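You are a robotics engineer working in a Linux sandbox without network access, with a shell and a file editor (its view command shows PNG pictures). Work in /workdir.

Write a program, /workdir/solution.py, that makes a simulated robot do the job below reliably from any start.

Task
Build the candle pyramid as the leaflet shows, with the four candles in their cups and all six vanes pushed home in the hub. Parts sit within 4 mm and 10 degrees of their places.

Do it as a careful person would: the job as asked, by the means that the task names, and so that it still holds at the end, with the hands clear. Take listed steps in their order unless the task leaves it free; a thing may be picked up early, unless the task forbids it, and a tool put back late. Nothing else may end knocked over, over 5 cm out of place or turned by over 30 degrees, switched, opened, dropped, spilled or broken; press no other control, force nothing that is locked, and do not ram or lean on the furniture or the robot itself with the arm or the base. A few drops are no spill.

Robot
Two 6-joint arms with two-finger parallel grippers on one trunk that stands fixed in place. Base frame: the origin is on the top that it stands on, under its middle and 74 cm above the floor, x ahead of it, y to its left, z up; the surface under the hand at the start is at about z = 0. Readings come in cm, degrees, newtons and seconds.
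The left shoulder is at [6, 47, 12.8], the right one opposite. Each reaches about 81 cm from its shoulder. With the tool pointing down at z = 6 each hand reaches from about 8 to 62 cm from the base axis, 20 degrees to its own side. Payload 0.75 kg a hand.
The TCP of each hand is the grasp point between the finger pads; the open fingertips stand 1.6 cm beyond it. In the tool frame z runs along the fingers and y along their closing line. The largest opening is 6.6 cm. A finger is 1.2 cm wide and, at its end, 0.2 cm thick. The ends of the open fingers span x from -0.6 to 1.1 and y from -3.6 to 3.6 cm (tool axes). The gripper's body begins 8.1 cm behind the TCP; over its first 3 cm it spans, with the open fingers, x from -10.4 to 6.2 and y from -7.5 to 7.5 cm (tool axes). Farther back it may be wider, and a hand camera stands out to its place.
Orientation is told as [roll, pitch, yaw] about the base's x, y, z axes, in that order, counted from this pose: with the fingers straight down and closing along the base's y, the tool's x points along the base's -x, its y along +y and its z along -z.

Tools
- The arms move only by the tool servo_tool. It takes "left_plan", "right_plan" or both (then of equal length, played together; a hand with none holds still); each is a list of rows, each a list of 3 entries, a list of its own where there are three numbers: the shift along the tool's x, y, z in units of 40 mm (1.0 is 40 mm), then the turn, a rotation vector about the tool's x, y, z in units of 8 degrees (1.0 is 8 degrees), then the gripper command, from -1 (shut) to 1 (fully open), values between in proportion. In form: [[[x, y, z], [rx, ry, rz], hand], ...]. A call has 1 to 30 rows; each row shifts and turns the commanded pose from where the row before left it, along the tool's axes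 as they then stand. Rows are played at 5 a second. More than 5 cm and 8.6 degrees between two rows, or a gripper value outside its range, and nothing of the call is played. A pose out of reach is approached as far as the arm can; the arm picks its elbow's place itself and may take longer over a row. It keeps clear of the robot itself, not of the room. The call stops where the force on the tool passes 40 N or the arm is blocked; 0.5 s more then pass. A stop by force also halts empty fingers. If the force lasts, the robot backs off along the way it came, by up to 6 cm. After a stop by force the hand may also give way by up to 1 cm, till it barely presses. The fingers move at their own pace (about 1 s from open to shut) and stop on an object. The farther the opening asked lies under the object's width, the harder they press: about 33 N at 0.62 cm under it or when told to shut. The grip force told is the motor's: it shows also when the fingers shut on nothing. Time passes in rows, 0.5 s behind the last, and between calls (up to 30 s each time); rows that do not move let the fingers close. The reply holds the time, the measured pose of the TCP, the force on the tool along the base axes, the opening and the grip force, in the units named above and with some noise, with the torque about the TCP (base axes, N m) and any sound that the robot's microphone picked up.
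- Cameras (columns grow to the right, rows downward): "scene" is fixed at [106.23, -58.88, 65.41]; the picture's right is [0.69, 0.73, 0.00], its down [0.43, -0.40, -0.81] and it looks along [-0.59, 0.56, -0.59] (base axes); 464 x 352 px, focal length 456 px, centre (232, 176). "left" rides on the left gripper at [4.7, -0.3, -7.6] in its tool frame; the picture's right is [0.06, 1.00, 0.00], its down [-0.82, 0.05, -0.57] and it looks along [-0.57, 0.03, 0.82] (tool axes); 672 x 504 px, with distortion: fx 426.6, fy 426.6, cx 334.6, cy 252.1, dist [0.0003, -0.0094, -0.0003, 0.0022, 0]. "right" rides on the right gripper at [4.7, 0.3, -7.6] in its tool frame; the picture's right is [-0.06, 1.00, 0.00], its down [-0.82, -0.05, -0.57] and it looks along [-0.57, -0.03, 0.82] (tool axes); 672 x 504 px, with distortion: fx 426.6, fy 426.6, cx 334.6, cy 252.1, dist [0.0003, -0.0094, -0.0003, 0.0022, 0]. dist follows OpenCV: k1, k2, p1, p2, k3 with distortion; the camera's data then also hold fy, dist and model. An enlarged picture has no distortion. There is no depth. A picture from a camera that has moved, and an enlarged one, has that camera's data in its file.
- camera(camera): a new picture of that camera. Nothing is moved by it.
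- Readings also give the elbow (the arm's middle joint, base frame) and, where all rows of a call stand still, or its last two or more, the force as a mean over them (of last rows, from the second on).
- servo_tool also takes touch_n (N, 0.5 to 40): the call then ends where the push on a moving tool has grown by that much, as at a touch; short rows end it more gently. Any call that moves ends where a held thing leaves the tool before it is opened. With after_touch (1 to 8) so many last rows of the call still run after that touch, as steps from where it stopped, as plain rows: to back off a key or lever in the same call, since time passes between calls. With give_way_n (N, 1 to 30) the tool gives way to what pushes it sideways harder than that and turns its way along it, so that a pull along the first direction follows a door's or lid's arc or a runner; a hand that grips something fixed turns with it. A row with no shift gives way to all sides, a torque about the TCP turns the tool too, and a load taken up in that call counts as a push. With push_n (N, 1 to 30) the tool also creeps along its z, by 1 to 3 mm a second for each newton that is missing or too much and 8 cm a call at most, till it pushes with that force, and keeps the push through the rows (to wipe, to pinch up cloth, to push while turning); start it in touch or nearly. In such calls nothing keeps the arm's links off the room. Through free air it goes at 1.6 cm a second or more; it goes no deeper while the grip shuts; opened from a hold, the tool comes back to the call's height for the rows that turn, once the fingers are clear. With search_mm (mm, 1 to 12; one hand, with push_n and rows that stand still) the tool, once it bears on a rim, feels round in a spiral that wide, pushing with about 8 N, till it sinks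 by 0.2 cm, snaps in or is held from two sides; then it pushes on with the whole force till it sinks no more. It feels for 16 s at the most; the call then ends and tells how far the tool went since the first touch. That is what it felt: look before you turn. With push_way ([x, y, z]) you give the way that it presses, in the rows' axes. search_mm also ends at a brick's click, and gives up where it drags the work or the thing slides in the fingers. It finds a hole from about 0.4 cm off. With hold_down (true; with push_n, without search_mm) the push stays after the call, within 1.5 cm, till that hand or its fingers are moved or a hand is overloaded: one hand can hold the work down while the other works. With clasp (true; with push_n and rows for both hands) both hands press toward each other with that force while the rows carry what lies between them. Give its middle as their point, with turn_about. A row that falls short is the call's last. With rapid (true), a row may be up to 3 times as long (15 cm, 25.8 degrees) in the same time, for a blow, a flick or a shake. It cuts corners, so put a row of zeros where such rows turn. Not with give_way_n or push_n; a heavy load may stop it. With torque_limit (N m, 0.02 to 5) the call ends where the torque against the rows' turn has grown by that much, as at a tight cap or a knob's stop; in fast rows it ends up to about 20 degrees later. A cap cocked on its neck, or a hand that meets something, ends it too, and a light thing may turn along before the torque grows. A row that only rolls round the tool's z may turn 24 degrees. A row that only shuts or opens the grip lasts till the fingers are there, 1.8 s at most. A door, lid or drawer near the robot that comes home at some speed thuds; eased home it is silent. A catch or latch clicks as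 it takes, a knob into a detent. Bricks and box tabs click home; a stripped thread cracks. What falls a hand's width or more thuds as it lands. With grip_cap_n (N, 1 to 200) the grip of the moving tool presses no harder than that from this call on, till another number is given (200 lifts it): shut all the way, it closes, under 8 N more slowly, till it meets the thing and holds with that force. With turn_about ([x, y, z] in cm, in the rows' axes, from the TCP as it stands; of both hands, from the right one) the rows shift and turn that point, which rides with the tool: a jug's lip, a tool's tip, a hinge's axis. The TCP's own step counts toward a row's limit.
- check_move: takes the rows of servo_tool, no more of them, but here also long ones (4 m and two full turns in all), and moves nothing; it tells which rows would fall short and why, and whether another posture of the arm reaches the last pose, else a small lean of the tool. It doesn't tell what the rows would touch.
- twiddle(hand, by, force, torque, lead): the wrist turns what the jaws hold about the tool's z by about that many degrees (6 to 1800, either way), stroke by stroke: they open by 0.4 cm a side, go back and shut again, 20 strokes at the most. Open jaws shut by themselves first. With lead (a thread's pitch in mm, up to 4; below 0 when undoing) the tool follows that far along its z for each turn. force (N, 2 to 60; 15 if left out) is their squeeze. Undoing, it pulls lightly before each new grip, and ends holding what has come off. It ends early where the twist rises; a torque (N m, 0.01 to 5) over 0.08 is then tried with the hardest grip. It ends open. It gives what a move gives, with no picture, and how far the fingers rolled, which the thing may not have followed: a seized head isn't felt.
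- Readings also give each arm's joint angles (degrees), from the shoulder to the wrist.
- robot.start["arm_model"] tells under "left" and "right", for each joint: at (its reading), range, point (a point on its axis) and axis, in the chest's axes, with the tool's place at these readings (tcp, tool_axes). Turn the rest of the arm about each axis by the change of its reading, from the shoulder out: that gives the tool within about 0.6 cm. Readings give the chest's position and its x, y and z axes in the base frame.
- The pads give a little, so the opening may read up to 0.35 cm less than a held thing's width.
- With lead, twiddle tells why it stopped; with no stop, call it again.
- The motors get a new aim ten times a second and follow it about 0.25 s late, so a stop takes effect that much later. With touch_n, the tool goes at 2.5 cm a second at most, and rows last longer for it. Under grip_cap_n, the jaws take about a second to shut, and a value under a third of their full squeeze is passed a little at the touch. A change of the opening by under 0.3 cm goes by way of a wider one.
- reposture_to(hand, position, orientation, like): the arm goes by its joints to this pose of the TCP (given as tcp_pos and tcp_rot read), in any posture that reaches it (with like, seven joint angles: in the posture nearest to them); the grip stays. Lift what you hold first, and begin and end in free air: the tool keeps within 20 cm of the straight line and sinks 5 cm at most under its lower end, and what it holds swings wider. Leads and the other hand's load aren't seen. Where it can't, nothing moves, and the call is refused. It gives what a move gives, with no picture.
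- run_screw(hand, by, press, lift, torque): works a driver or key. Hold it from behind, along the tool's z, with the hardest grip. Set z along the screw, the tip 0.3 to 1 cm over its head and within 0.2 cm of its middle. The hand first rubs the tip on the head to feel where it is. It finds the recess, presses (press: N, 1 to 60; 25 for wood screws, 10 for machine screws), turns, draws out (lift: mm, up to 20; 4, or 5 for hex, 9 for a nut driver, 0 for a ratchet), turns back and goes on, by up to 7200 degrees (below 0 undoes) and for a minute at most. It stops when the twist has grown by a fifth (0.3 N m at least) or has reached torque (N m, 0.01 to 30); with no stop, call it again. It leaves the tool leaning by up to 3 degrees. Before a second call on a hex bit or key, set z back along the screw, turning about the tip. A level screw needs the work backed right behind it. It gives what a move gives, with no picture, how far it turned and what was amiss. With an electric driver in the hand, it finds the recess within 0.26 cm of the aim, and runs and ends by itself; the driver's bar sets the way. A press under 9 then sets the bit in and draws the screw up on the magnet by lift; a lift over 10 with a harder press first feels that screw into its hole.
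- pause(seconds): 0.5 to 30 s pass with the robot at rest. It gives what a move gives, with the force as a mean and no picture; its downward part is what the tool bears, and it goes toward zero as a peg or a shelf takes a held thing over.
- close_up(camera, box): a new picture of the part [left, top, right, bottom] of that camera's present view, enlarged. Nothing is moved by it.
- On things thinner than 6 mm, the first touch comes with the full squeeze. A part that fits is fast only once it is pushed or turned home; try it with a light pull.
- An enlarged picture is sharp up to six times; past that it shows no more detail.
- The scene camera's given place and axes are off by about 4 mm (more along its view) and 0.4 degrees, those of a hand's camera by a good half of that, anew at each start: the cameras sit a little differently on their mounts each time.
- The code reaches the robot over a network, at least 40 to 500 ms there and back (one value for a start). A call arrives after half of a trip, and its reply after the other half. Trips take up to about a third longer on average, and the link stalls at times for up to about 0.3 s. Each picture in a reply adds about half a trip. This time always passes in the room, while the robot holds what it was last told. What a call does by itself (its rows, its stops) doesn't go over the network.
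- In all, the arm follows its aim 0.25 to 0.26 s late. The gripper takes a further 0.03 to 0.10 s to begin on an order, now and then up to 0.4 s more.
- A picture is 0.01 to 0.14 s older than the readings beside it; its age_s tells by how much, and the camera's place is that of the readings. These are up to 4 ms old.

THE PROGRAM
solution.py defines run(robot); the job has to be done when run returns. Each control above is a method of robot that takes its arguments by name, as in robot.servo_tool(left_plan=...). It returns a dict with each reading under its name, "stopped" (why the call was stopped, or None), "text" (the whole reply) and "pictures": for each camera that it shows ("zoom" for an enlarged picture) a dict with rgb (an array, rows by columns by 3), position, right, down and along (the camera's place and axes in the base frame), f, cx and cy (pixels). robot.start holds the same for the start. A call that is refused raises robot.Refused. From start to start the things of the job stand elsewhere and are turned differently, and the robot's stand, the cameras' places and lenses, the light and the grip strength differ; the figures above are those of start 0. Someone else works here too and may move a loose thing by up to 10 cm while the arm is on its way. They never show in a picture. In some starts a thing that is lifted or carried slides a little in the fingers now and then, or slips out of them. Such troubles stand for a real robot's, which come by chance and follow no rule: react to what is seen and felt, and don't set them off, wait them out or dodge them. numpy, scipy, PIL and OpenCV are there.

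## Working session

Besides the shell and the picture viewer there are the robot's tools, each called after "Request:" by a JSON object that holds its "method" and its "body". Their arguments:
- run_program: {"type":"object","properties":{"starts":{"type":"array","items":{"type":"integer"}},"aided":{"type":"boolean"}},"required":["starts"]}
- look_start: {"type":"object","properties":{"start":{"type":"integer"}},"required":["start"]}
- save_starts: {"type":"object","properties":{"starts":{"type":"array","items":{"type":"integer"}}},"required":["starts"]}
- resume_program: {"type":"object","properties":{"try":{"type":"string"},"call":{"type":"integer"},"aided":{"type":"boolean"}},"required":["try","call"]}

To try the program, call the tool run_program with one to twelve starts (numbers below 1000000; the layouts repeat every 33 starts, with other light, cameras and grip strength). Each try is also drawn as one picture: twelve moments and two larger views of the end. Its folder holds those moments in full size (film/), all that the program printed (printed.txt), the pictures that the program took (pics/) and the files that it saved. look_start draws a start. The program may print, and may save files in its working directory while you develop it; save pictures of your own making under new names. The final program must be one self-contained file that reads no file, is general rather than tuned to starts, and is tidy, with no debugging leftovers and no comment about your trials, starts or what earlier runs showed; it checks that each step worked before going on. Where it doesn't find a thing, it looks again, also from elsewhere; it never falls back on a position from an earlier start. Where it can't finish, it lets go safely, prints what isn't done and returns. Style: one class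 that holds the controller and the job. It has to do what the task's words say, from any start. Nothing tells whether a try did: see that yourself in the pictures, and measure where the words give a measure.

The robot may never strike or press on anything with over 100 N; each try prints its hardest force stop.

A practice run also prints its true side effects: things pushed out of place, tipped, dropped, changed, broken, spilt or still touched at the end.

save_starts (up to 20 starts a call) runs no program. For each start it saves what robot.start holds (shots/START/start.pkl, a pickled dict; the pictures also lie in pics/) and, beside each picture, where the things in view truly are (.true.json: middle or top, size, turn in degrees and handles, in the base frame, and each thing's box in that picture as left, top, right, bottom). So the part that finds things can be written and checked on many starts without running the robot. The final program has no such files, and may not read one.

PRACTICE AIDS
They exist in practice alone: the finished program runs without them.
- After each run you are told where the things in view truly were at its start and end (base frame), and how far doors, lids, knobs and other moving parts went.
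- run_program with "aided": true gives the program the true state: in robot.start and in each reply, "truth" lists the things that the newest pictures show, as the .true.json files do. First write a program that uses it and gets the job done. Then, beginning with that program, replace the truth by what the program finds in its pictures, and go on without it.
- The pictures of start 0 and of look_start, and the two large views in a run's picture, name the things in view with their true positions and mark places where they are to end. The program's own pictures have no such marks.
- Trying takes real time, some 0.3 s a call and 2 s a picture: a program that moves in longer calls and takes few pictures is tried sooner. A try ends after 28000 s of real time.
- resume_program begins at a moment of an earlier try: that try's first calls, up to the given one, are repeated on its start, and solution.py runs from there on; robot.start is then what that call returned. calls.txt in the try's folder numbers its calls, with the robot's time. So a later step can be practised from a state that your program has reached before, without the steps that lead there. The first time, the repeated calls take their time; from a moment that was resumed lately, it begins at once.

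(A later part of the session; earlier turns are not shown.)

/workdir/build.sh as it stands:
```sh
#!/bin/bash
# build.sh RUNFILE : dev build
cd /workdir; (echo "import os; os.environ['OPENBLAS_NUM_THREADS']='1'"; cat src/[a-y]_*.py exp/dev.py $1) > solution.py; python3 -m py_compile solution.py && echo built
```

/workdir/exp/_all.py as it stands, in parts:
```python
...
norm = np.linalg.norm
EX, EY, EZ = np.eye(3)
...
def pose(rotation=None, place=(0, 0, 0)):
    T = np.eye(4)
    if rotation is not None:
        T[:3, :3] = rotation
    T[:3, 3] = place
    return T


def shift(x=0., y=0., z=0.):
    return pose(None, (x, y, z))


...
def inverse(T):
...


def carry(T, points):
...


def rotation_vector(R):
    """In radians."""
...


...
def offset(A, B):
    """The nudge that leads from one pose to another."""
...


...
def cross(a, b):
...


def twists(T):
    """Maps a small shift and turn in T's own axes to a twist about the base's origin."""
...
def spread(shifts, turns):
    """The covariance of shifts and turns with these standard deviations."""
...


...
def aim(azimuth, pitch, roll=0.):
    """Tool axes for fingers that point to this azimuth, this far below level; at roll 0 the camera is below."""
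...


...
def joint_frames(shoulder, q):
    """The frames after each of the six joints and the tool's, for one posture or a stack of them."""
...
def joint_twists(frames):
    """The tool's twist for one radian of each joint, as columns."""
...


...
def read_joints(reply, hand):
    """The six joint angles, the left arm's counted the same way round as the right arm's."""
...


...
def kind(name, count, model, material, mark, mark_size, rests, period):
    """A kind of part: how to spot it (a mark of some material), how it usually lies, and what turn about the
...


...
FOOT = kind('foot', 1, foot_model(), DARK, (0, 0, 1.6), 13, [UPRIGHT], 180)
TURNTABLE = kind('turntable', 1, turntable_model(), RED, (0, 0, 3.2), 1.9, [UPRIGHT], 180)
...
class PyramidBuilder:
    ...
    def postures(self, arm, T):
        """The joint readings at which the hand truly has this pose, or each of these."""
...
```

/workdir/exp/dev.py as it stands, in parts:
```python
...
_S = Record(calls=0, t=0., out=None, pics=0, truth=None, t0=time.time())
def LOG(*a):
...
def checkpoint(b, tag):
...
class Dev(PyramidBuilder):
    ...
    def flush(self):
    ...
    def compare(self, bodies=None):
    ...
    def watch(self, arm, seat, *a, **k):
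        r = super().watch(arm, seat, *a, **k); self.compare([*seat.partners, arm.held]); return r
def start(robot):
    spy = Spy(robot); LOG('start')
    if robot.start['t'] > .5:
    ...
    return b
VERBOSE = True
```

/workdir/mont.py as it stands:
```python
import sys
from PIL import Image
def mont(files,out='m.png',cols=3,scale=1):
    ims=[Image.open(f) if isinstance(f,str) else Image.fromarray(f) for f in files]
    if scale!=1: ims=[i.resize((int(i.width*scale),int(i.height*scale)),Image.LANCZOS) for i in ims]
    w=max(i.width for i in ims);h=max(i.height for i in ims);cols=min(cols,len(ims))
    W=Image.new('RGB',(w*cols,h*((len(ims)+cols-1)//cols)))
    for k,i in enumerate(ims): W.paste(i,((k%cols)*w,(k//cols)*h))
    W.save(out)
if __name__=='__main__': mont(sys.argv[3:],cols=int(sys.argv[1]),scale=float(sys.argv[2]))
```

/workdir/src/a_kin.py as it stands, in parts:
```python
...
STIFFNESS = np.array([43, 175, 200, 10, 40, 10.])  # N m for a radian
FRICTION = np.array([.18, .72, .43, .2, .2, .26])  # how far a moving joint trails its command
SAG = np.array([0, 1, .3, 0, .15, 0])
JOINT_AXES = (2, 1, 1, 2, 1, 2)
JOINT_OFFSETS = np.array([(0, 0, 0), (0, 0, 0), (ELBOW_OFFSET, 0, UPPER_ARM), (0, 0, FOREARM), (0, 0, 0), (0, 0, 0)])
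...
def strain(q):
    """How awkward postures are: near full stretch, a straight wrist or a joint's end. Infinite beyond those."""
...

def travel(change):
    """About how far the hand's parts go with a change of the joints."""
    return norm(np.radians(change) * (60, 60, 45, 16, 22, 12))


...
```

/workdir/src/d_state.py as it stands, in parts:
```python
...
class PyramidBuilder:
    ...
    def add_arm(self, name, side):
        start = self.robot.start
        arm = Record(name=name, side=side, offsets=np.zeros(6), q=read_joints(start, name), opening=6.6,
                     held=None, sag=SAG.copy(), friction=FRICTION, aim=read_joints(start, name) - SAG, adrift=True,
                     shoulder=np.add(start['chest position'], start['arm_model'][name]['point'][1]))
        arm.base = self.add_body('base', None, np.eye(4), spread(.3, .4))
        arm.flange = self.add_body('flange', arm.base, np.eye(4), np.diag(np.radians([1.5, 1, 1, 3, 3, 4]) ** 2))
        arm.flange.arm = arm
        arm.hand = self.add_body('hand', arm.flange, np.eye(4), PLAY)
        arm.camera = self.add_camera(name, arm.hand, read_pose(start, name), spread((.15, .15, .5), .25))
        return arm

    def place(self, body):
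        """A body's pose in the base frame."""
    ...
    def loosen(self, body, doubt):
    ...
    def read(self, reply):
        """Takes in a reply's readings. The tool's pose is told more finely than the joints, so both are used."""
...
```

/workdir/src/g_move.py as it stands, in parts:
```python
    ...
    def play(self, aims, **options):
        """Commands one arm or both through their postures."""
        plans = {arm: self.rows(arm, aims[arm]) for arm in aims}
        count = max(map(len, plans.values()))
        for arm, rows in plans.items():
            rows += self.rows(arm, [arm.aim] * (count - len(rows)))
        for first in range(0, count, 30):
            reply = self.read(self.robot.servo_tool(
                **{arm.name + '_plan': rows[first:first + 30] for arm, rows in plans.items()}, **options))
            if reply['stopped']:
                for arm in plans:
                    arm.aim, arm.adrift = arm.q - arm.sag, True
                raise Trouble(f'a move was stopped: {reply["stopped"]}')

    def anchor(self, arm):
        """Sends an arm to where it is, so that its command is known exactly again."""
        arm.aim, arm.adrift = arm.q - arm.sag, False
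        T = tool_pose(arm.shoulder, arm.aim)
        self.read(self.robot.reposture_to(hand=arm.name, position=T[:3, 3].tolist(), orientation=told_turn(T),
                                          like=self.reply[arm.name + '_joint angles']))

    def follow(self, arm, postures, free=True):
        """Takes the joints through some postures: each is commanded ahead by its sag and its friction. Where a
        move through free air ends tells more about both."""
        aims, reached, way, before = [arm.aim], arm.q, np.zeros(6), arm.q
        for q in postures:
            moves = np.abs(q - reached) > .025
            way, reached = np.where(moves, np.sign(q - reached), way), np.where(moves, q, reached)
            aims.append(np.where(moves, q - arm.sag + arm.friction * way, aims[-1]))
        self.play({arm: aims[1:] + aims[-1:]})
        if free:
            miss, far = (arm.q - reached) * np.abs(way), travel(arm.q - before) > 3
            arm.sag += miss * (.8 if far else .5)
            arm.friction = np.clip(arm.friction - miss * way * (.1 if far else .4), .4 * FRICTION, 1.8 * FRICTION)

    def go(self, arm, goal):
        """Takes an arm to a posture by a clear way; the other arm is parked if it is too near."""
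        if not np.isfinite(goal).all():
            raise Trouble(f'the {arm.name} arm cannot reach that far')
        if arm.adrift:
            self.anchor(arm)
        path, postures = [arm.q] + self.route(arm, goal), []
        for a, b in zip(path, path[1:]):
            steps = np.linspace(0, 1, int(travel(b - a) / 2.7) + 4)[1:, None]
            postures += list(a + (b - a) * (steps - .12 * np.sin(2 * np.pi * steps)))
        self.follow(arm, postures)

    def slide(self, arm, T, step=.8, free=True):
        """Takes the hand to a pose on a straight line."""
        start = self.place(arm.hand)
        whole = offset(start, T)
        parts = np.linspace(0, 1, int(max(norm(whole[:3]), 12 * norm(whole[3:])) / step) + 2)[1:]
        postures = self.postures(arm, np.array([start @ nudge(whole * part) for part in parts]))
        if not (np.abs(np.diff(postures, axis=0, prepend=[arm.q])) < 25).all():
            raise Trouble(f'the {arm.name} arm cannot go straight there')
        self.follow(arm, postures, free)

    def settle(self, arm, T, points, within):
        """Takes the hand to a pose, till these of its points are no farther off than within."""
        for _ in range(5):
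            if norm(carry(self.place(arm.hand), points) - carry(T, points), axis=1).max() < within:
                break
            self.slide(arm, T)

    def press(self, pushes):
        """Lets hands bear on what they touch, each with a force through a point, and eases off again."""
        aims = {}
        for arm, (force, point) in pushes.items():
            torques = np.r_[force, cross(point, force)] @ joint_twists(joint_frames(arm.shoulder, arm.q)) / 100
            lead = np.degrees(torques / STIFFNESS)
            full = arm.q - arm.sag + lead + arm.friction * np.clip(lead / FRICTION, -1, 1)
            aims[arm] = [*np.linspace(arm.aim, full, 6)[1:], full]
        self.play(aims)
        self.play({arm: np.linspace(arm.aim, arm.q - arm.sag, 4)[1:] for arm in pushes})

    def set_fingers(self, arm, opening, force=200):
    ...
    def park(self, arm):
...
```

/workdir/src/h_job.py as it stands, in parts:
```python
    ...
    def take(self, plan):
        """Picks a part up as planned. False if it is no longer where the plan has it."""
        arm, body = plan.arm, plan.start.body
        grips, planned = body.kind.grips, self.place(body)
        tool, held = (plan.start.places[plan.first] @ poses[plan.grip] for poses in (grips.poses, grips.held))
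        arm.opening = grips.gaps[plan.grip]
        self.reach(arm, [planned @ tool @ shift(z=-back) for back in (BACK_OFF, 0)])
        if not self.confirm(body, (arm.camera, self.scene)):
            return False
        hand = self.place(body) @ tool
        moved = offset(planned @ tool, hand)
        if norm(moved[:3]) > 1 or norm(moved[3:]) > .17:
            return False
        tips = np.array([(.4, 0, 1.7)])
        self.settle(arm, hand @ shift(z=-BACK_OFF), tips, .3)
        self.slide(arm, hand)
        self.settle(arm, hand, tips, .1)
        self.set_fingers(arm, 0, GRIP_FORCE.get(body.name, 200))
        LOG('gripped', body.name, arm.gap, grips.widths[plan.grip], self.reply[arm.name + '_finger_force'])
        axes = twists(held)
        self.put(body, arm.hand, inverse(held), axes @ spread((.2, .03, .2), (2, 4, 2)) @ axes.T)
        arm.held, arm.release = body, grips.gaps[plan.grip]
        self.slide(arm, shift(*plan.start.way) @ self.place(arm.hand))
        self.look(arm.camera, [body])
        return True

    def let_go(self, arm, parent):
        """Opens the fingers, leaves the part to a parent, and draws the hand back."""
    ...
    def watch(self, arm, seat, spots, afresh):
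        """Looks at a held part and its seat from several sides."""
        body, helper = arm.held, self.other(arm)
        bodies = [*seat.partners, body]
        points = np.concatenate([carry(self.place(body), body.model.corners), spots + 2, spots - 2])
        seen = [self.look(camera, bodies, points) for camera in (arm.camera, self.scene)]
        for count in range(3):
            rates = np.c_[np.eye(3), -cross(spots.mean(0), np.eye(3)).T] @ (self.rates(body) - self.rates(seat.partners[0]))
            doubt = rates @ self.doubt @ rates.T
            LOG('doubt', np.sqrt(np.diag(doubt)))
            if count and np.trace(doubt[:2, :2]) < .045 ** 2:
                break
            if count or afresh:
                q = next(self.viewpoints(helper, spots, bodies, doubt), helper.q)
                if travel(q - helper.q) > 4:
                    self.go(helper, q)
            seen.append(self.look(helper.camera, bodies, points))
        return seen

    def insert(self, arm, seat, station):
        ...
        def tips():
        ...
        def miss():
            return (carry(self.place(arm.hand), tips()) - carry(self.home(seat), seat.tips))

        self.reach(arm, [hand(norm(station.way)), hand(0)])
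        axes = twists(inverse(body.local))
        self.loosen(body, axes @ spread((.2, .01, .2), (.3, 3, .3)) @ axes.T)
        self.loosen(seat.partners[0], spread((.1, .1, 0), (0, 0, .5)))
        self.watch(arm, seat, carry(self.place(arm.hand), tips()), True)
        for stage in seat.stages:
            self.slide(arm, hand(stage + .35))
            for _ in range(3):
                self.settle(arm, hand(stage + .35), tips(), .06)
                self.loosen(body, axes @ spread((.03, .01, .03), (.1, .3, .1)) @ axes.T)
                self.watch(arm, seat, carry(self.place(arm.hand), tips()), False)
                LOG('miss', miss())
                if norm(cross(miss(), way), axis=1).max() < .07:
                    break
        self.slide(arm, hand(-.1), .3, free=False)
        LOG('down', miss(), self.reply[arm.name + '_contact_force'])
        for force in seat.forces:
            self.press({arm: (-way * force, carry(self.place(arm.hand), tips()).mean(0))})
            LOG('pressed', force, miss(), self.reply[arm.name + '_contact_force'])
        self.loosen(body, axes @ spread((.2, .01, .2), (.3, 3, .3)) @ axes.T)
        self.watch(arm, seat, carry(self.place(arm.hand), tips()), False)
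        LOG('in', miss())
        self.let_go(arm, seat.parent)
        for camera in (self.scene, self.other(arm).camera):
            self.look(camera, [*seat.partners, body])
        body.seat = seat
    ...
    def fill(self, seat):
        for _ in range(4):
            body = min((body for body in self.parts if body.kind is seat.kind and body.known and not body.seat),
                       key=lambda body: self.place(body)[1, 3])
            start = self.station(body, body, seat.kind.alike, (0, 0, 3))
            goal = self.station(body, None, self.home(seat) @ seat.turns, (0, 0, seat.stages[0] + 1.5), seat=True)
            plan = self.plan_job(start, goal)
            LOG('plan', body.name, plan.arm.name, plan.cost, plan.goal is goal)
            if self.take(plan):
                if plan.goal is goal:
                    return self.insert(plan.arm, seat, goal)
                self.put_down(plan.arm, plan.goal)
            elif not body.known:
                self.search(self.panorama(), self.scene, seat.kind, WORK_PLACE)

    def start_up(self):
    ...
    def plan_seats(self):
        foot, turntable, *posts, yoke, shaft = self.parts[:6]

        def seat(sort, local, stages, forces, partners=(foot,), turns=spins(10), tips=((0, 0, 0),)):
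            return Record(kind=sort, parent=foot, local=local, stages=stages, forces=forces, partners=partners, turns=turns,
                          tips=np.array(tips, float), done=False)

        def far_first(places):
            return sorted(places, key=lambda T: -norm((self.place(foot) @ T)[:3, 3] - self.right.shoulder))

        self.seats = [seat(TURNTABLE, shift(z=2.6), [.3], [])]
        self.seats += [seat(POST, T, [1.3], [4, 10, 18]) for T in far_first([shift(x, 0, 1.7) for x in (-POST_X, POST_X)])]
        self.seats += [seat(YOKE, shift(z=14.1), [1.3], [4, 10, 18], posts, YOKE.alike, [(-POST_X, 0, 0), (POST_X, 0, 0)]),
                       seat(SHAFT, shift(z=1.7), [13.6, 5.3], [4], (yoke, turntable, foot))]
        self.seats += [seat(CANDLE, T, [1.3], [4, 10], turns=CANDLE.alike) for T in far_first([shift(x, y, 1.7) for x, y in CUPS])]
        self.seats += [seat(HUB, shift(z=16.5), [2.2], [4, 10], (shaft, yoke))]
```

View /workdir/m.png

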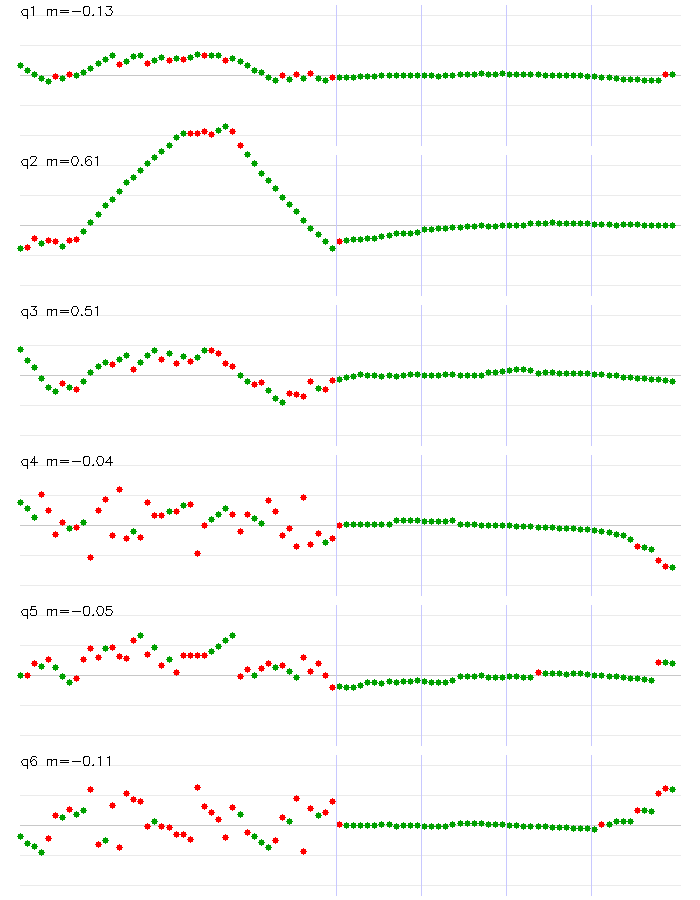

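```bash
cd /workdir; cat > exp/t.py <<'EOF'
from lib import *
sh=np.array([6,-47,12.8])
def loads(q):
    fr=joint_frames(sh,q);J=joint_twists(fr)
    m=[(1,carry(fr[1],(2,0,17)),.8),(2,carry(fr[2],(0,0,12)),.65),(3,fr[3][:3,3],.2),(5,carry(fr[6],(0,0,-12)),.75)]
    t=np.zeros(6)
    for k,p,w in m:
        f=np.array([0,0,-9.8*w]);t[:k+1]+=(np.r_[f,cross(p,f)]@J/100)[:k+1]
    return t
for st in (0,5,10):
  M=pickle.load(open(f'/workdir/runs/008_start{st}/moves.pkl','rb'));D=[]
  prev={}
  for m in M:
    h=m['h'];q=read_joints(m['state'],h);a=m['qs'][-1]
    if h in prev and h=='right' and np.abs(q-a).max()<3: D.append((q-a,np.sign(a-prev[h]),np.abs(a-prev[h]),loads(q)))
    prev[h]=a
  E,W,A,G=map(np.array,zip(*D))
  for j in range(6):
    k=A[:,j]>2.5
    X=np.c_[np.ones(k.sum()),G[k,j],-W[k,j],-W[k,j]*np.abs(G[k,j])]
    if j in(0,5): X=X[:,[0,2]]
    c=np.linalg.lstsq(X,E[k,j],rcond=None)[0]
    print(st,j+1,k.sum(),'g',np.percentile(G[k,j],[5,50,95]),c,'res',np.round((E[k,j]-X@c).std(),2))
print(loads(np.array([45,26.4,74.9,0,33.7,0])),loads(np.array([27,-26,102,0,94,0.])))
EOF
cd exp; python3 t.py
```

```text
0 1 18 g [0. 0. 0.] [0.   0.16] res 0.13
0 2 22 g [4.92 7.09 8.49] [0.46 0.11 0.72 0.01] res 0.22
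0 3 20 g [3.45 3.66 3.75] [-5.3   1.55 -2.49  0.85] res 0.35
0 4 24 g [-0.28  0.02  0.08] [-0.18  1.06  0.26 -0.11] res 0.33
0 5 25 g [0.01 0.14 0.34] [0.07 0.31 0.06 0.89] res 0.31
0 6 33 g [-0.  0.  0.] [-0.22  0.28] res 0.59
5 1 24 g [0. 0. 0.] [-0.11  0.07] res 0.11
5 2 21 g [5.99 7.12 8.48] [-0.76  0.27  0.71  0.03] res 0.2
5 3 23 g [3.47 3.7  3.83] [-4.11  1.18 -2.18  0.72] res 0.33
5 4 32 g [-0.25  0.01  0.08] [-0.    1.7   0.26  0.04] res 0.3
5 5 26 g [0.1  0.24 0.36] [ 0.23 -0.14  0.06  0.53] res 0.3
5 6 33 g [-0.  0.  0.] [-0.24  0.26] res 0.48
10 1 22 g [0. 0. 0.] [0.03 0.16] res 0.12
10 2 22 g [6.1  7.17 8.67] [-0.22  0.19  0.45  0.05] res 0.16
10 3 22 g [3.48 3.71 3.83] [-4.31  1.22 -3.5   1.04] res 0.23
10 4 30 g [-0.26 -0.03  0.09] [-0.09  2.1   0.41 -1.32] res 0.45
10 5 23 g [0.1  0.23 0.35] [ 0.16  0.65 -0.16  1.54] res 0.17
10 6 33 g [-0.  0.  0.] [0.16 0.36] res 0.75
[0.   7.56 3.9  0.   0.41 0.  ] [0.   1.89 3.55 0.   0.1  0.  ]
```

```bash
cd /workdir; python3 - <<'EOF'
p='/workdir/src/a_kin.py';s=open(p).read()
s=s.replace('''FRICTION = np.array([.18, .72, .43, .2, .2, .26])  # how far a moving joint trails its command
SAG = np.array([0, 1, .3, 0, .15, 0])
''','''FRICTION = np.array([.13, .63, .42, .15, .17, .2])  # how far a moving joint trails its command
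SAG = np.array([0, .5, .48, 0, .15, 0])
''')
s=s.replace('''def travel(change):''','''def lag(q, way):
    """How far joints that have moved this way rest from their commands: below for weight, behind for friction."""
    lever = np.sin(np.radians(q[1] + 11)) * np.eye(6)[1]
    return SAG + .88 * lever - way * (FRICTION + .3 * lever)


def travel(change):''')
open(p,'w').write(s)
p='/workdir/src/d_state.py';s=open(p).read()
s=s.replace("sag=SAG.copy(), friction=FRICTION, aim=read_joints(start, name) - SAG, adrift=True,","bias=np.zeros(6), way=np.zeros(6), adrift=True,")
open(p,'w').write(s)
p='/workdir/src/g_move.py';s=open(p).read()
s=s.replace("arm.aim, arm.adrift = arm.q - arm.sag, True","arm.aim, arm.adrift = self.neutral(arm), True")
s=s.replace("arm.aim, arm.adrift = arm.q - arm.sag, False","arm.aim, arm.adrift = self.neutral(arm), False")
s=s.replace("full = arm.q - arm.sag + lead + arm.friction * np.clip(lead / FRICTION, -1, 1)","full = arm.q - arm.bias - lag(arm.q, np.clip(lead / FRICTION, -1, 1)) + lead")
s=s.replace('''        self.play({arm: np.linspace(arm.aim, arm.q - arm.sag, 4)[1:] for arm in pushes})
''','''        self.play({arm: np.linspace(arm.aim, self.neutral(arm), 4)[1:] for arm in pushes})
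        for arm in pushes:
            arm.way = np.zeros(6)
''')
s=s.replace('''    def anchor(self, arm):''','''    def neutral(self, arm):
        """The command under which an arm stays where it is without pushing."""
        return arm.q - lag(arm.q, 0) - arm.bias

    def anchor(self, arm):''')
a=s.index("    def follow(");b=s.index("    def go(")
s=s[:a]+'''    def follow(self, arm, postures, free=True):
        """Takes the joints through some postures; each is commanded ahead by its sag and its friction."""
        aims, reached, moved = [arm.aim], arm.q, np.zeros(6, bool)
        for q in postures:
            moves = np.abs(q - reached) > .04
            arm.way, reached = np.where(moves, np.sign(q - reached), arm.way), np.where(moves, q, reached)
            moved |= moves
            aims.append(np.where(moved, reached - lag(q, arm.way) - arm.bias, aims[-1]))
        self.play({arm: aims[1:]})
        if free:
            arm.bias += .12 * (arm.q - reached) * moved

    def creep(self, arm, T, points, way, freeze=True, keep=True):
        """One fine step that brings some points of the hand to where a pose has them, most exactly across a way.
        It spares the shoulder and the elbow from turning back, which would upset the other joints."""
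        hand = self.place(arm.hand)
        rates = (twists(arm.base.local) @ joint_twists(joint_frames(arm.shoulder, arm.q + arm.offsets))) * np.pi / 180
        weights = (np.eye(3) - .7 * np.outer(way, way)) / .03
        rows = np.concatenate([weights @ (rates[:3] - cross(point, rates[3:].T).T) for point in carry(hand, points)]
                              + [rates[3:] * 60, np.eye(6) * .5])
        misses = np.r_[((carry(T, points) - carry(hand, points)) @ weights).ravel(), rotation_vector(T @ inverse(hand)) * 60, np.zeros(6)]
        choices = []
        for used in np.array([(1, a, b, 1, 1, 1) for a in (0, 1) for b in (0, 1)] if freeze else [(1,) * 6]):
            step = np.linalg.lstsq(rows * used, misses, rcond=None)[0]
            choices.append((norm(rows @ step - misses) + 1.5 * (step * arm.way < -.02)[1:3].any(), len(choices), step))
        step = min(choices)[2]
        moves = np.abs(step) > .02
        way = np.where(moves, np.sign(step), arm.way)
        kept = arm.aim + step * moves + lag(arm.q, arm.way) - lag(arm.q, way)
        fresh = np.where(moves, arm.q + step - lag(arm.q, way) - arm.bias, arm.aim)
        share = np.exp(-(norm((rates[:3] - cross(hand[:3, 3], rates[3:].T).T) @ (kept - arm.aim)) / .4) ** 2) * keep
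        arm.way = way
        self.play({arm: [fresh + share * (kept - fresh)]})

'''+s[b:]
open(p,'w').write(s)
EOF
cat > exp/run2.py <<'EOF'
def run(robot):
    global VERBOSE; VERBOSE = False
    b = start(robot); a = b.right; R = []; rnd = np.random.default_rng(int(robot.start['right_tcp_pos'][0]*100))
    try:
        b.park(b.left)
        for trial in range(7):
            T = pose(aim(rnd.uniform(20, 70), rnd.uniform(20, 45), rnd.choice([0, 0, 160])), (rnd.uniform(44, 54), rnd.uniform(-8, 4), 20))
            if not strain(b.postures(a, T)) < 3: continue
            tip = carry(inverse(T), T[:3, 3] - (0, 0, 11.5 if trial % 2 else 4))[None]
            b.go(a, b.postures(a, shift(z=1.5) @ T))
            for mode in 'ABC':
                if mode != 'A': b.slide(a, shift(z=1.5) @ T)
                b.slide(a, shift(z=.5) @ T); E = []
                for h in (.5, .35, .2, .05, -.1, -.25):
                    E.append((carry(b.place(a.hand), tip) - carry(shift(z=h) @ T, tip))[0])
                    if h > -.2: b.creep(a, shift(z=h - .15) @ T, tip, EZ, mode == 'C', mode != 'A')
                E = np.array(E); LOG(trial, mode, norm(E[:, :2], axis=1), E[:, 2], np.degrees(norm(offset(b.place(a.hand), T)[3:])))
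        LOG(a.bias)
    except Exception:
        LOG(traceback.format_exc().replace('\n', ' // ')[-900:]); print('FAILED')
EOF
./build.sh exp/run2.py
```

```text
built
```

Request:
{"method": "run_program", "body": {"starts": [0,5], "aided": true}}

```text
start 0: the program ran to its end; ended at 148 s after 130 calls; force stops 0; side effects: none; picture: runs/016_start0/film.png
truly, at the start (base frame, cm): pyramid foot middle [48.0, -2.0, 2.9], turned 90.0 degrees; tree turntable middle [62.0, -19.8, 3.8], turned 80.0 degrees; turned post middle [53.2, -33.5, 2.2], turned 29.0 degrees; turned post middle [58.2, -33.4, 2.2], turned 29.0 degrees; pyramid yoke middle [64.5, 5.7, 2.0], turned 121.0 degrees; brass shaft middle [47.2, -29.0, 2.6], turned -180.0 degrees; small beeswax candle middle [40.3, -38.1, 4.3], turned 90.0 degrees; small beeswax candle middle [40.2, -33.3, 4.3], turned 90.0 degrees; small beeswax candle middle [40.2, -28.5, 4.3], turned 90.0 degrees; small beeswax candle middle [40.2, -23.7, 4.3], turned 90.0 degrees; vane hub middle [40.6, -16.6, 4.4], turned 90.0 degrees; pyramid vane middle [44.1, 11.5, 2.1], turned 90.0 degrees; pyramid vane middle [44.1, 17.7, 2.1], turned 90.0 degrees; pyramid vane middle [44.0, 23.9, 2.1], turned 90.0 degrees; pyramid vane middle [44.0, 30.1, 2.1], turned 90.0 degrees; pyramid vane middle [58.1, 17.8, 2.1], turned 90.0 degrees
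truly, at the end (base frame, cm): pyramid foot middle [48.0, -2.0, 2.9], turned 90.0 degrees; tree turntable middle [62.0, -19.8, 3.8], turned 80.0 degrees; turned post middle [53.2, -33.5, 2.2], turned 29.0 degrees; turned post middle [58.2, -33.4, 2.2], turned 29.0 degrees; pyramid yoke middle [64.5, 5.7, 2.0], turned 121.0 degrees; brass shaft middle [47.2, -29.0, 2.6], turned -180.0 degrees; small beeswax candle middle [40.3, -38.1, 4.3], turned 90.0 degrees; small beeswax candle middle [40.2, -33.3, 4.3], turned 90.0 degrees; small beeswax candle middle [40.2, -28.5, 4.3], turned 90.0 degrees; small beeswax candle middle [40.2, -23.7, 4.3], turned 90.0 degrees; vane hub middle [40.6, -16.6, 4.4], turned 90.0 degrees; pyramid vane middle [44.1, 11.5, 2.1], turned 90.0 degrees; pyramid vane middle [44.1, 17.7, 2.1], turned 90.0 degrees; pyramid vane middle [44.0, 23.9, 2.1], turned 90.0 degrees; pyramid vane middle [44.0, 30.1, 2.1], turned 90.0 degrees; pyramid vane middle [58.1, 17.8, 2.1], turned 90.0 degrees

start 5: the program ran to its end; ended at 165 s after 132 calls; force stops 0; side effects: none; picture: runs/016_start5/film.png
truly, at the start (base frame, cm): pyramid foot middle [49.0, 5.0, 2.9], turned 90.0 degrees; tree turntable middle [66.9, -13.7, 3.8], turned -178.0 degrees; turned post middle [54.0, -26.5, 2.2], turned 31.0 degrees; turned post middle [59.0, -26.5, 2.2], turned 31.0 degrees; pyramid yoke middle [69.6, 21.7, 1.5], turned 85.0 degrees; brass shaft middle [48.0, -22.0, 2.6], turned 180.0 degrees; small beeswax candle middle [41.0, -31.0, 4.3], turned 90.0 degrees; small beeswax candle middle [41.0, -26.2, 4.3], turned 90.0 degrees; small beeswax candle middle [41.0, -21.4, 4.3], turned 90.0 degrees; small beeswax candle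 middle [41.0, -16.6, 4.3], turned 90.0 degrees; vane hub middle [41.5, -9.5, 4.4], turned 90.0 degrees; pyramid vane middle [45.2, 18.5, 2.1], turned 90.0 degrees; pyramid vane middle [45.2, 24.7, 2.1], turned 90.0 degrees; pyramid vane middle [45.2, 30.9, 2.1], turned 90.0 degrees; pyramid vane middle [45.2, 37.1, 2.1], turned 90.0 degrees; pyramid vane middle [59.2, 24.7, 2.1], turned 90.0 degrees
truly, at the end (base frame, cm): pyramid foot middle [49.0, 5.0, 2.9], turned 90.0 degrees; tree turntable middle [66.9, -13.7, 3.8], turned -178.0 degrees; turned post middle [54.0, -26.5, 2.2], turned 31.0 degrees; turned post middle [59.0, -26.5, 2.2], turned 31.0 degrees; pyramid yoke middle [69.6, 21.7, 1.5], turned 85.0 degrees; brass shaft middle [48.0, -22.0, 2.6], turned 180.0 degrees; small beeswax candle middle [41.0, -31.0, 4.3], turned 90.0 degrees; small beeswax candle middle [41.0, -26.2, 4.3], turned 90.0 degrees; small beeswax candle middle [41.0, -21.4, 4.3], turned 90.0 degrees; small beeswax candle middle [41.0, -16.6, 4.3], turned 90.0 degrees; vane hub middle [41.5, -9.5, 4.4], turned 90.0 degrees; pyramid vane middle [45.2, 18.5, 2.1], turned 90.0 degrees; pyramid vane middle [45.2, 24.7, 2.1], turned 90.0 degrees; pyramid vane middle [45.2, 30.9, 2.1], turned 90.0 degrees; pyramid vane middle [45.2, 37.1, 2.1], turned 90.0 degrees; pyramid vane middle [59.2, 24.7, 2.1], turned 90.0 degrees
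```

```bash
cd /workdir; cat runs/016_*/log.txt | cut -d']' -f2- | sort -s -k2,2 | cut -c1-200
```

```text
 start
 start
 [-0.11  0.16  0.12  0.14 -0.2  -0.03]
 [-0.01  0.22 -0.02  0.17  0.09 -0.07]
 0 A [0.13 0.11 0.05 0.07 0.07 0.07] [-0.14 -0.02 -0.23 -0.12 -0.25 -0.07] 0.23
 1 A [0.16 0.13 0.07 0.11 0.01 0.07] [ 0.09 -0.14 -0.11 -0.13 -0.11 -0.05] 0.3
 2 A [0.11 0.13 0.26 0.16 0.16 0.13] [ 0.01 -0.06 -0.05 -0.12 -0.12  0.07] 0.32
 3 A [0.23 0.06 0.1  0.13 0.07 0.09] [ 0.2  -0.    0.08  0.04 -0.02 -0.32] 0.77
 4 A [0.1  0.09 0.05 0.02 0.05 0.07] [0.25 0.06 0.09 0.04 0.07 0.1 ] 0.14
 6 A [0.07 0.06 0.05 0.04 0.11 0.14] [ 0.54 -0.03  0.03  0.18  0.05 -0.21] 0.42
 0 A [0.13 0.11 0.11 0.06 0.05 0.04] [-0.12 -0.18 -0.11 -0.11 -0.11 -0.2 ] 0.62
 1 A [0.19 0.04 0.11 0.1  0.08 0.17] [-0.   -0.07 -0.11 -0.04 -0.13 -0.08] 0.9
 2 A [0.11 0.11 0.09 0.01 0.11 0.05] [-0.14 -0.21 -0.04 -0.22 -0.18 -0.14] 0.6
 3 A [0.11 0.16 0.06 0.03 0.04 0.1 ] [ 0.   -0.18 -0.05 -0.11 -0.03  0.  ] 0.3
 5 A [0.09 0.03 0.03 0.04 0.04 0.04] [ 0.06  0.1  -0.05 -0.04 -0.02  0.09] 0.36
 6 A [0.17 0.15 0.18 0.15 0.08 0.14] [0.02 0.12 0.06 0.11 0.08 0.08] 0.09
 0 B [0.07 0.09 0.1  0.19 0.02 0.06] [-0.24  0.02 -0.13 -0.19 -0.01 -0.12] 0.33
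 1 B [0.15 0.09 0.13 0.18 0.12 0.03] [ 0.16 -0.04 -0.04  0.06 -0.1  -0.05] 0.43
 2 B [0.16 0.11 0.13 0.04 0.09 0.02] [-0.01 -0.25 -0.15  0.03  0.05 -0.13] 0.27
 3 B [0.05 0.12 0.11 0.14 0.16 0.16] [-0.13 -0.04 -0.25 -0.13  0.21  0.07] 0.25
 4 B [0.02 0.1  0.03 0.14 0.04 0.06] [ 0.15  0.05 -0.02 -0.06 -0.04  0.11] 0.15
 6 B [0.13 0.05 0.17 0.16 0.04 0.02] [ 0.07 -0.11 -0.1   0.13 -0.28  0.04] 0.2
 0 B [0.09 0.06 0.07 0.07 0.08 0.05] [-0.04 -0.03 -0.05 -0.18 -0.    0.03] 0.43
 1 B [0.07 0.03 0.13 0.04 0.24 0.11] [ 0.05  0.   -0.03  0.    0.25 -0.09] 0.57
 2 B [0.12 0.08 0.04 0.16 0.19 0.14] [-0.16 -0.01 -0.07 -0.01 -0.37 -0.06] 0.56
 3 B [0.12 0.02 0.03 0.03 0.03 0.05] [ 0.02  0.07  0.02 -0.06 -0.01 -0.14] 0.42
 5 B [0.1  0.16 0.11 0.09 0.06 0.06] [ 0.17  0.07 -0.17 -0.02  0.1   0.04] 0.38
 6 B [0.03 0.02 0.1  0.13 0.05 0.15] [ 0.08  0.01 -0.2  -0.12  0.07  0.21] 0.47
 0 C [0.15 0.07 0.06 0.07 0.11 0.09] [-0.   -0.03 -0.26 -0.18 -0.09  0.09] 0.65
 1 C [0.04 0.06 0.12 0.08 0.24 0.07] [ 0.12  0.01  0.1  -0.17 -0.13  0.2 ] 0.33
 2 C [0.04 0.02 0.01 0.08 0.12 0.08] [ 0.1  -0.04  0.02 -0.03 -0.14 -0.11] 0.57
 3 C [0.03 0.08 0.13 0.06 0.15 0.1 ] [ 0.07 -0.03 -0.2  -0.03  0.08 -0.  ] 0.27
 4 C [0.23 0.04 0.06 0.07 0.07 0.15] [-0.12  0.04  0.06 -0.06 -0.12 -0.07] 0.46
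 6 C [0.15 0.06 0.12 0.06 0.13 0.08] [-0.    0.07  0.04  0.05 -0.07  0.06] 0.71
 0 C [0.18 0.15 0.08 0.11 0.06 0.03] [ 0.02 -0.1   0.04 -0.09  0.03 -0.04] 0.3
 1 C [0.23 0.26 0.14 0.1  0.18 0.07] [-0.12 -0.26 -0.05  0.09 -0.12  0.04] 0.07
 2 C [0.06 0.03 0.03 0.07 0.04 0.02] [-0.22 -0.11  0.06  0.06  0.26  0.18] 0.48
 3 C [0.09 0.1  0.06 0.07 0.05 0.16] [-0.12 -0.12 -0.08 -0.04 -0.    0.2 ] 0.15
 5 C [0.06 0.18 0.13 0.05 0.03 0.03] [ 0.12 -0.08 -0.24 -0.03 -0.03  0.1 ] 0.31
 6 C [0.09 0.03 0.09 0.07 0.03 0.05] [ 0.06  0.02 -0.05  0.    0.05 -0.04] 0.21
```

```bash
cd /workdir; tail -1 runs/013_start0/log.txt | cut -c400-; cd runs/013_start0/ov; ls; python3 /workdir/mont.py 3 .9 0024_right.jpg 0035_right.jpg 0064_scene.jpg 0065_left.jpg 0075_right.jpg 0084_right.jpg; mv m.png /workdir/
```

```text
[hand(norm(station.way)), hand(0)]) //     ~~~~~~~~~~^^^^^^^^^^^^^^^^^^^^^^^^^^^^^^^^^^^^^^^^^ //   File "solution.py", line 1671, in reach //     self.go(arm, postures[0]) //     ~~~~~~~^^^^^^^^^^^^^^^^^^ //   File "solution.py", line 1619, in go //     raise Trouble(f'the {arm.name} arm cannot reach that far') // <run_path>.Trouble: the right arm cannot reach that far // 
0017_left.jpg
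0019_left.jpg
0020_right.jpg
0022_right.jpg
0024_right.jpg
0025_scene.jpg
0035_right.jpg
0037_right.jpg
0038_scene.jpg
0040_left.jpg
0047_right.jpg
0048_scene.jpg
0049_left.jpg
0055_right.jpg
0056_scene.jpg
0057_left.jpg
0063_right.jpg
0064_scene.jpg
0065_left.jpg
0067_right.jpg
0068_scene.jpg
0069_left.jpg
0072_scene.jpg
0073_left.jpg
0075_right.jpg
0076_scene.jpg
0084_right.jpg
```

View /workdir/m.png

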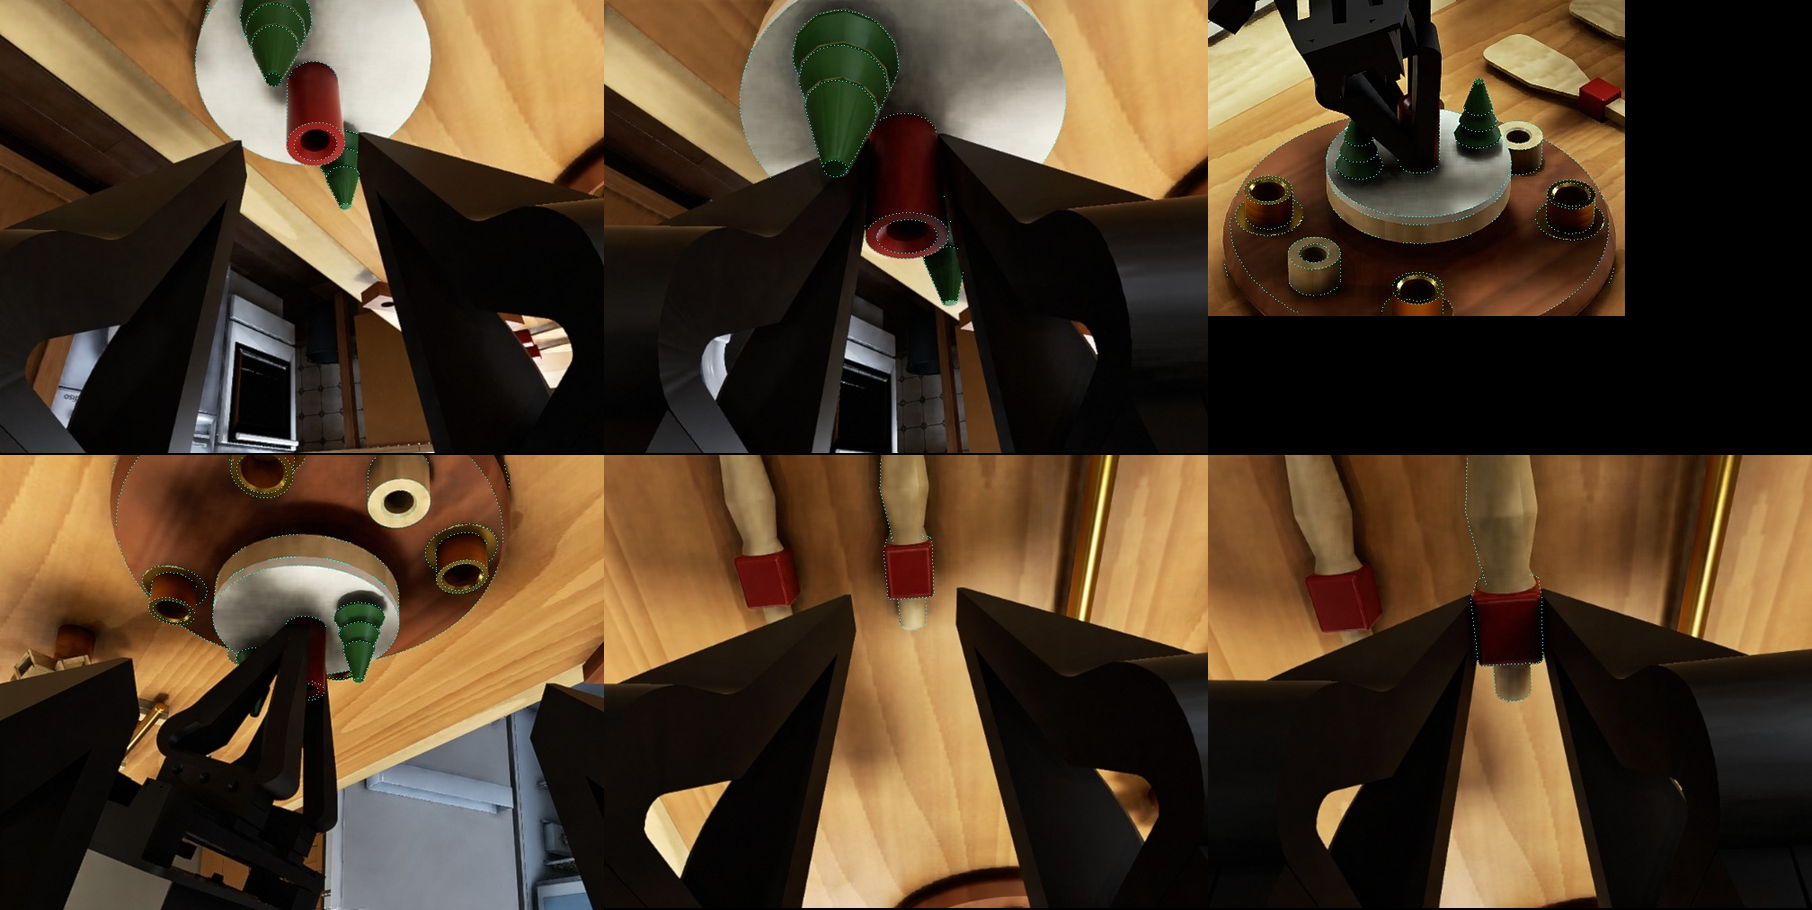

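```bash
cd /workdir; python3 - <<'EOF'
p='/workdir/src/g_move.py';s=open(p).read()
a=s.index("    def creep(");b=s.index("    def go(")
s=s[:a]+s[b:]
s=s.replace('''        aims, reached, moved = [arm.aim], arm.q, np.zeros(6, bool)
        for q in postures:
            moves = np.abs(q - reached) > .04
            arm.way, reached = np.where(moves, np.sign(q - reached), arm.way), np.where(moves, q, reached)
            moved |= moves
            aims.append(np.where(moved, reached - lag(q, arm.way) - arm.bias, aims[-1]))
        self.play({arm: aims[1:]})
        if free:
            arm.bias += .12 * (arm.q - reached) * moved
''','''        aims, reached, way = [], arm.q, np.zeros(6)
        for q in postures:
            moves = np.abs(q - reached) > .06
            way, reached = np.where(moves, np.sign(q - reached), way), np.where(moves, q, reached)
            aims.append(q - lag(q, way) - arm.bias)
        self.play({arm: aims})
        if free:
            arm.bias += .15 * (arm.q - reached)
''')
s=s.replace('''        for arm in pushes:
            arm.way = np.zeros(6)
''','')
s=s.replace("for _ in range(5):\n            if norm(carry(self.place(arm.hand), points)","for _ in range(4):\n            if norm(carry(self.place(arm.hand), points)")
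open(p,'w').write(s)
p='/workdir/src/d_state.py';s=open(p).read()
s=s.replace(" way=np.zeros(6),","")
open(p,'w').write(s)
p='/workdir/src/h_job.py';s=open(p).read()
s=s.replace("tool, held = (plan.start.places[plan.first] @ poses[plan.grip] for poses in (grips.poses, grips.held))","tool, held = plan.start.places[plan.first] @ grips.poses[plan.grip], grips.held[plan.grip]")
s=s.replace("self.settle(arm, hand, tips, .1)","self.settle(arm, hand, tips, .16)")
a=s.index("        for stage in seat.stages:");b=s.index("        LOG('down'")
s=s[:a]+'''        for stage in seat.stages:
            for count in range(9):
                self.slide(arm, hand(stage + .4))
                if count in (3, 6) or (count == 0 and stage != seat.stages[0]):
                    self.loosen(body, axes @ spread((.1, .01, .1), (.3, 2, .3)) @ axes.T)
                    self.watch(arm, seat, carry(self.place(arm.hand), tips()), True)
                    self.slide(arm, hand(stage + .4))
                self.slide(arm, hand(stage - .7), .3, free=False)
                LOG('peck', stage, miss(), self.reply[arm.name + '_contact_force'])
                if (miss() @ way).max() < stage - .35:
                    break
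        self.slide(arm, hand(-.2), .3, free=False)
'''+s[b:]
s=s.replace("seat(TURNTABLE, shift(z=2.6), [.3], [])","seat(TURNTABLE, shift(z=1.6), [1], [])").replace("[13.6, 5.3]","[13.6, 4.3]")
s=s.replace("            LOG('doubt', np.sqrt(np.diag(doubt)))\n","")
s=s.replace("            if count and np.trace(doubt[:2, :2]) < .045 ** 2:\n","            if count and np.trace(doubt[:2, :2]) < .045 ** 2:\n                LOG('doubt', np.sqrt(np.diag(doubt)))\n")
open(p,'w').write(s)
p='/workdir/exp/dev.py';s=open(p).read()
s=s.replace("VERBOSE = True","VERBOSE = False")
s=s.replace("        r = super().watch(arm, seat, *a, **k); self.compare([*seat.partners, arm.held]); return r","        r = super().watch(arm, seat, *a, **k); self.compare([*seat.partners, arm.held]); return r\n    def let_go(self, arm, *a, **k):\n        _S.last = arm.held; return super().let_go(arm, *a, **k)")
open(p,'w').write(s)
EOF
cat > exp/run1.py <<'EOF'
def run(robot):
    b = start(robot)
    try:
        if not hasattr(b, 'seats'):
            b.start_up(); b.flush(); b.compare(); b.plan_seats(); checkpoint(b, 'up')
        for n, seat in enumerate(b.seats[:10]):
            if not seat.done:
                b.fill(seat); seat.done = True; b.compare([p for p in b.parts if p.seat or p.kind is FOOT]); checkpoint(b, seat.kind.name)
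                LOG('cpu', time.process_time(), 'real', time.time() - _S.t0)
    except Exception:
        LOG(' // '.join(l.strip() for l in traceback.format_exc().split('\n') if '~~' not in l and '^^' not in l)[-700:]); print('FAILED')
EOF
./build.sh exp/run1.py
```

```text
built
```

Request:
{"method": "run_program", "body": {"starts": [0], "aided": true}}

```text
start 0: the program ran to its end; ended at 133 s after 68 calls; force stops 1, the hardest at 42 N; side effects: none; picture: runs/017_start0/film.png
truly, at the start (base frame, cm): pyramid foot middle [48.0, -2.0, 2.9], turned 90.0 degrees; tree turntable middle [62.0, -19.8, 3.8], turned 80.0 degrees; turned post middle [53.2, -33.5, 2.2], turned 29.0 degrees; turned post middle [58.2, -33.4, 2.2], turned 29.0 degrees; pyramid yoke middle [64.5, 5.7, 2.0], turned 121.0 degrees; brass shaft middle [47.2, -29.0, 2.6], turned -180.0 degrees; small beeswax candle middle [40.3, -38.1, 4.3], turned 90.0 degrees; small beeswax candle middle [40.2, -33.3, 4.3], turned 90.0 degrees; small beeswax candle middle [40.2, -28.5, 4.3], turned 90.0 degrees; small beeswax candle middle [40.2, -23.7, 4.3], turned 90.0 degrees; vane hub middle [40.6, -16.6, 4.4], turned 90.0 degrees; pyramid vane middle [44.1, 11.5, 2.1], turned 90.0 degrees; pyramid vane middle [44.1, 17.7, 2.1], turned 90.0 degrees; pyramid vane middle [44.0, 23.9, 2.1], turned 90.0 degrees; pyramid vane middle [44.0, 30.1, 2.1], turned 90.0 degrees; pyramid vane middle [58.1, 17.8, 2.1], turned 90.0 degrees
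truly, at the end (base frame, cm): pyramid foot middle [47.9, -1.9, 2.9], turned 91.0 degrees; tree turntable middle [47.8, -1.9, 5.4], turned 73.0 degrees; turned post middle [47.9, 4.3, 10.0], turned 118.0 degrees; turned post middle [58.2, -33.4, 2.2], turned 11.0 degrees; pyramid yoke middle [64.5, 5.7, 2.0], turned 121.0 degrees; brass shaft middle [47.2, -29.0, 2.6], turned -180.0 degrees; small beeswax candle middle [40.3, -38.1, 4.3], turned 90.0 degrees; small beeswax candle middle [40.2, -33.3, 4.3], turned 90.0 degrees; small beeswax candle middle [40.2, -28.5, 4.3], turned 90.0 degrees; small beeswax candle middle [40.2, -23.7, 4.3], turned 90.0 degrees; vane hub middle [40.6, -16.6, 4.4], turned 90.0 degrees; pyramid vane middle [44.1, 11.5, 2.1], turned 90.0 degrees; pyramid vane middle [44.1, 17.7, 2.1], turned 90.0 degrees; pyramid vane middle [44.0, 23.9, 2.1], turned 90.0 degrees; pyramid vane middle [44.0, 30.1, 2.1], turned 90.0 degrees; pyramid vane middle [58.1, 17.8, 2.1], turned 90.0 degrees
FAILED
```

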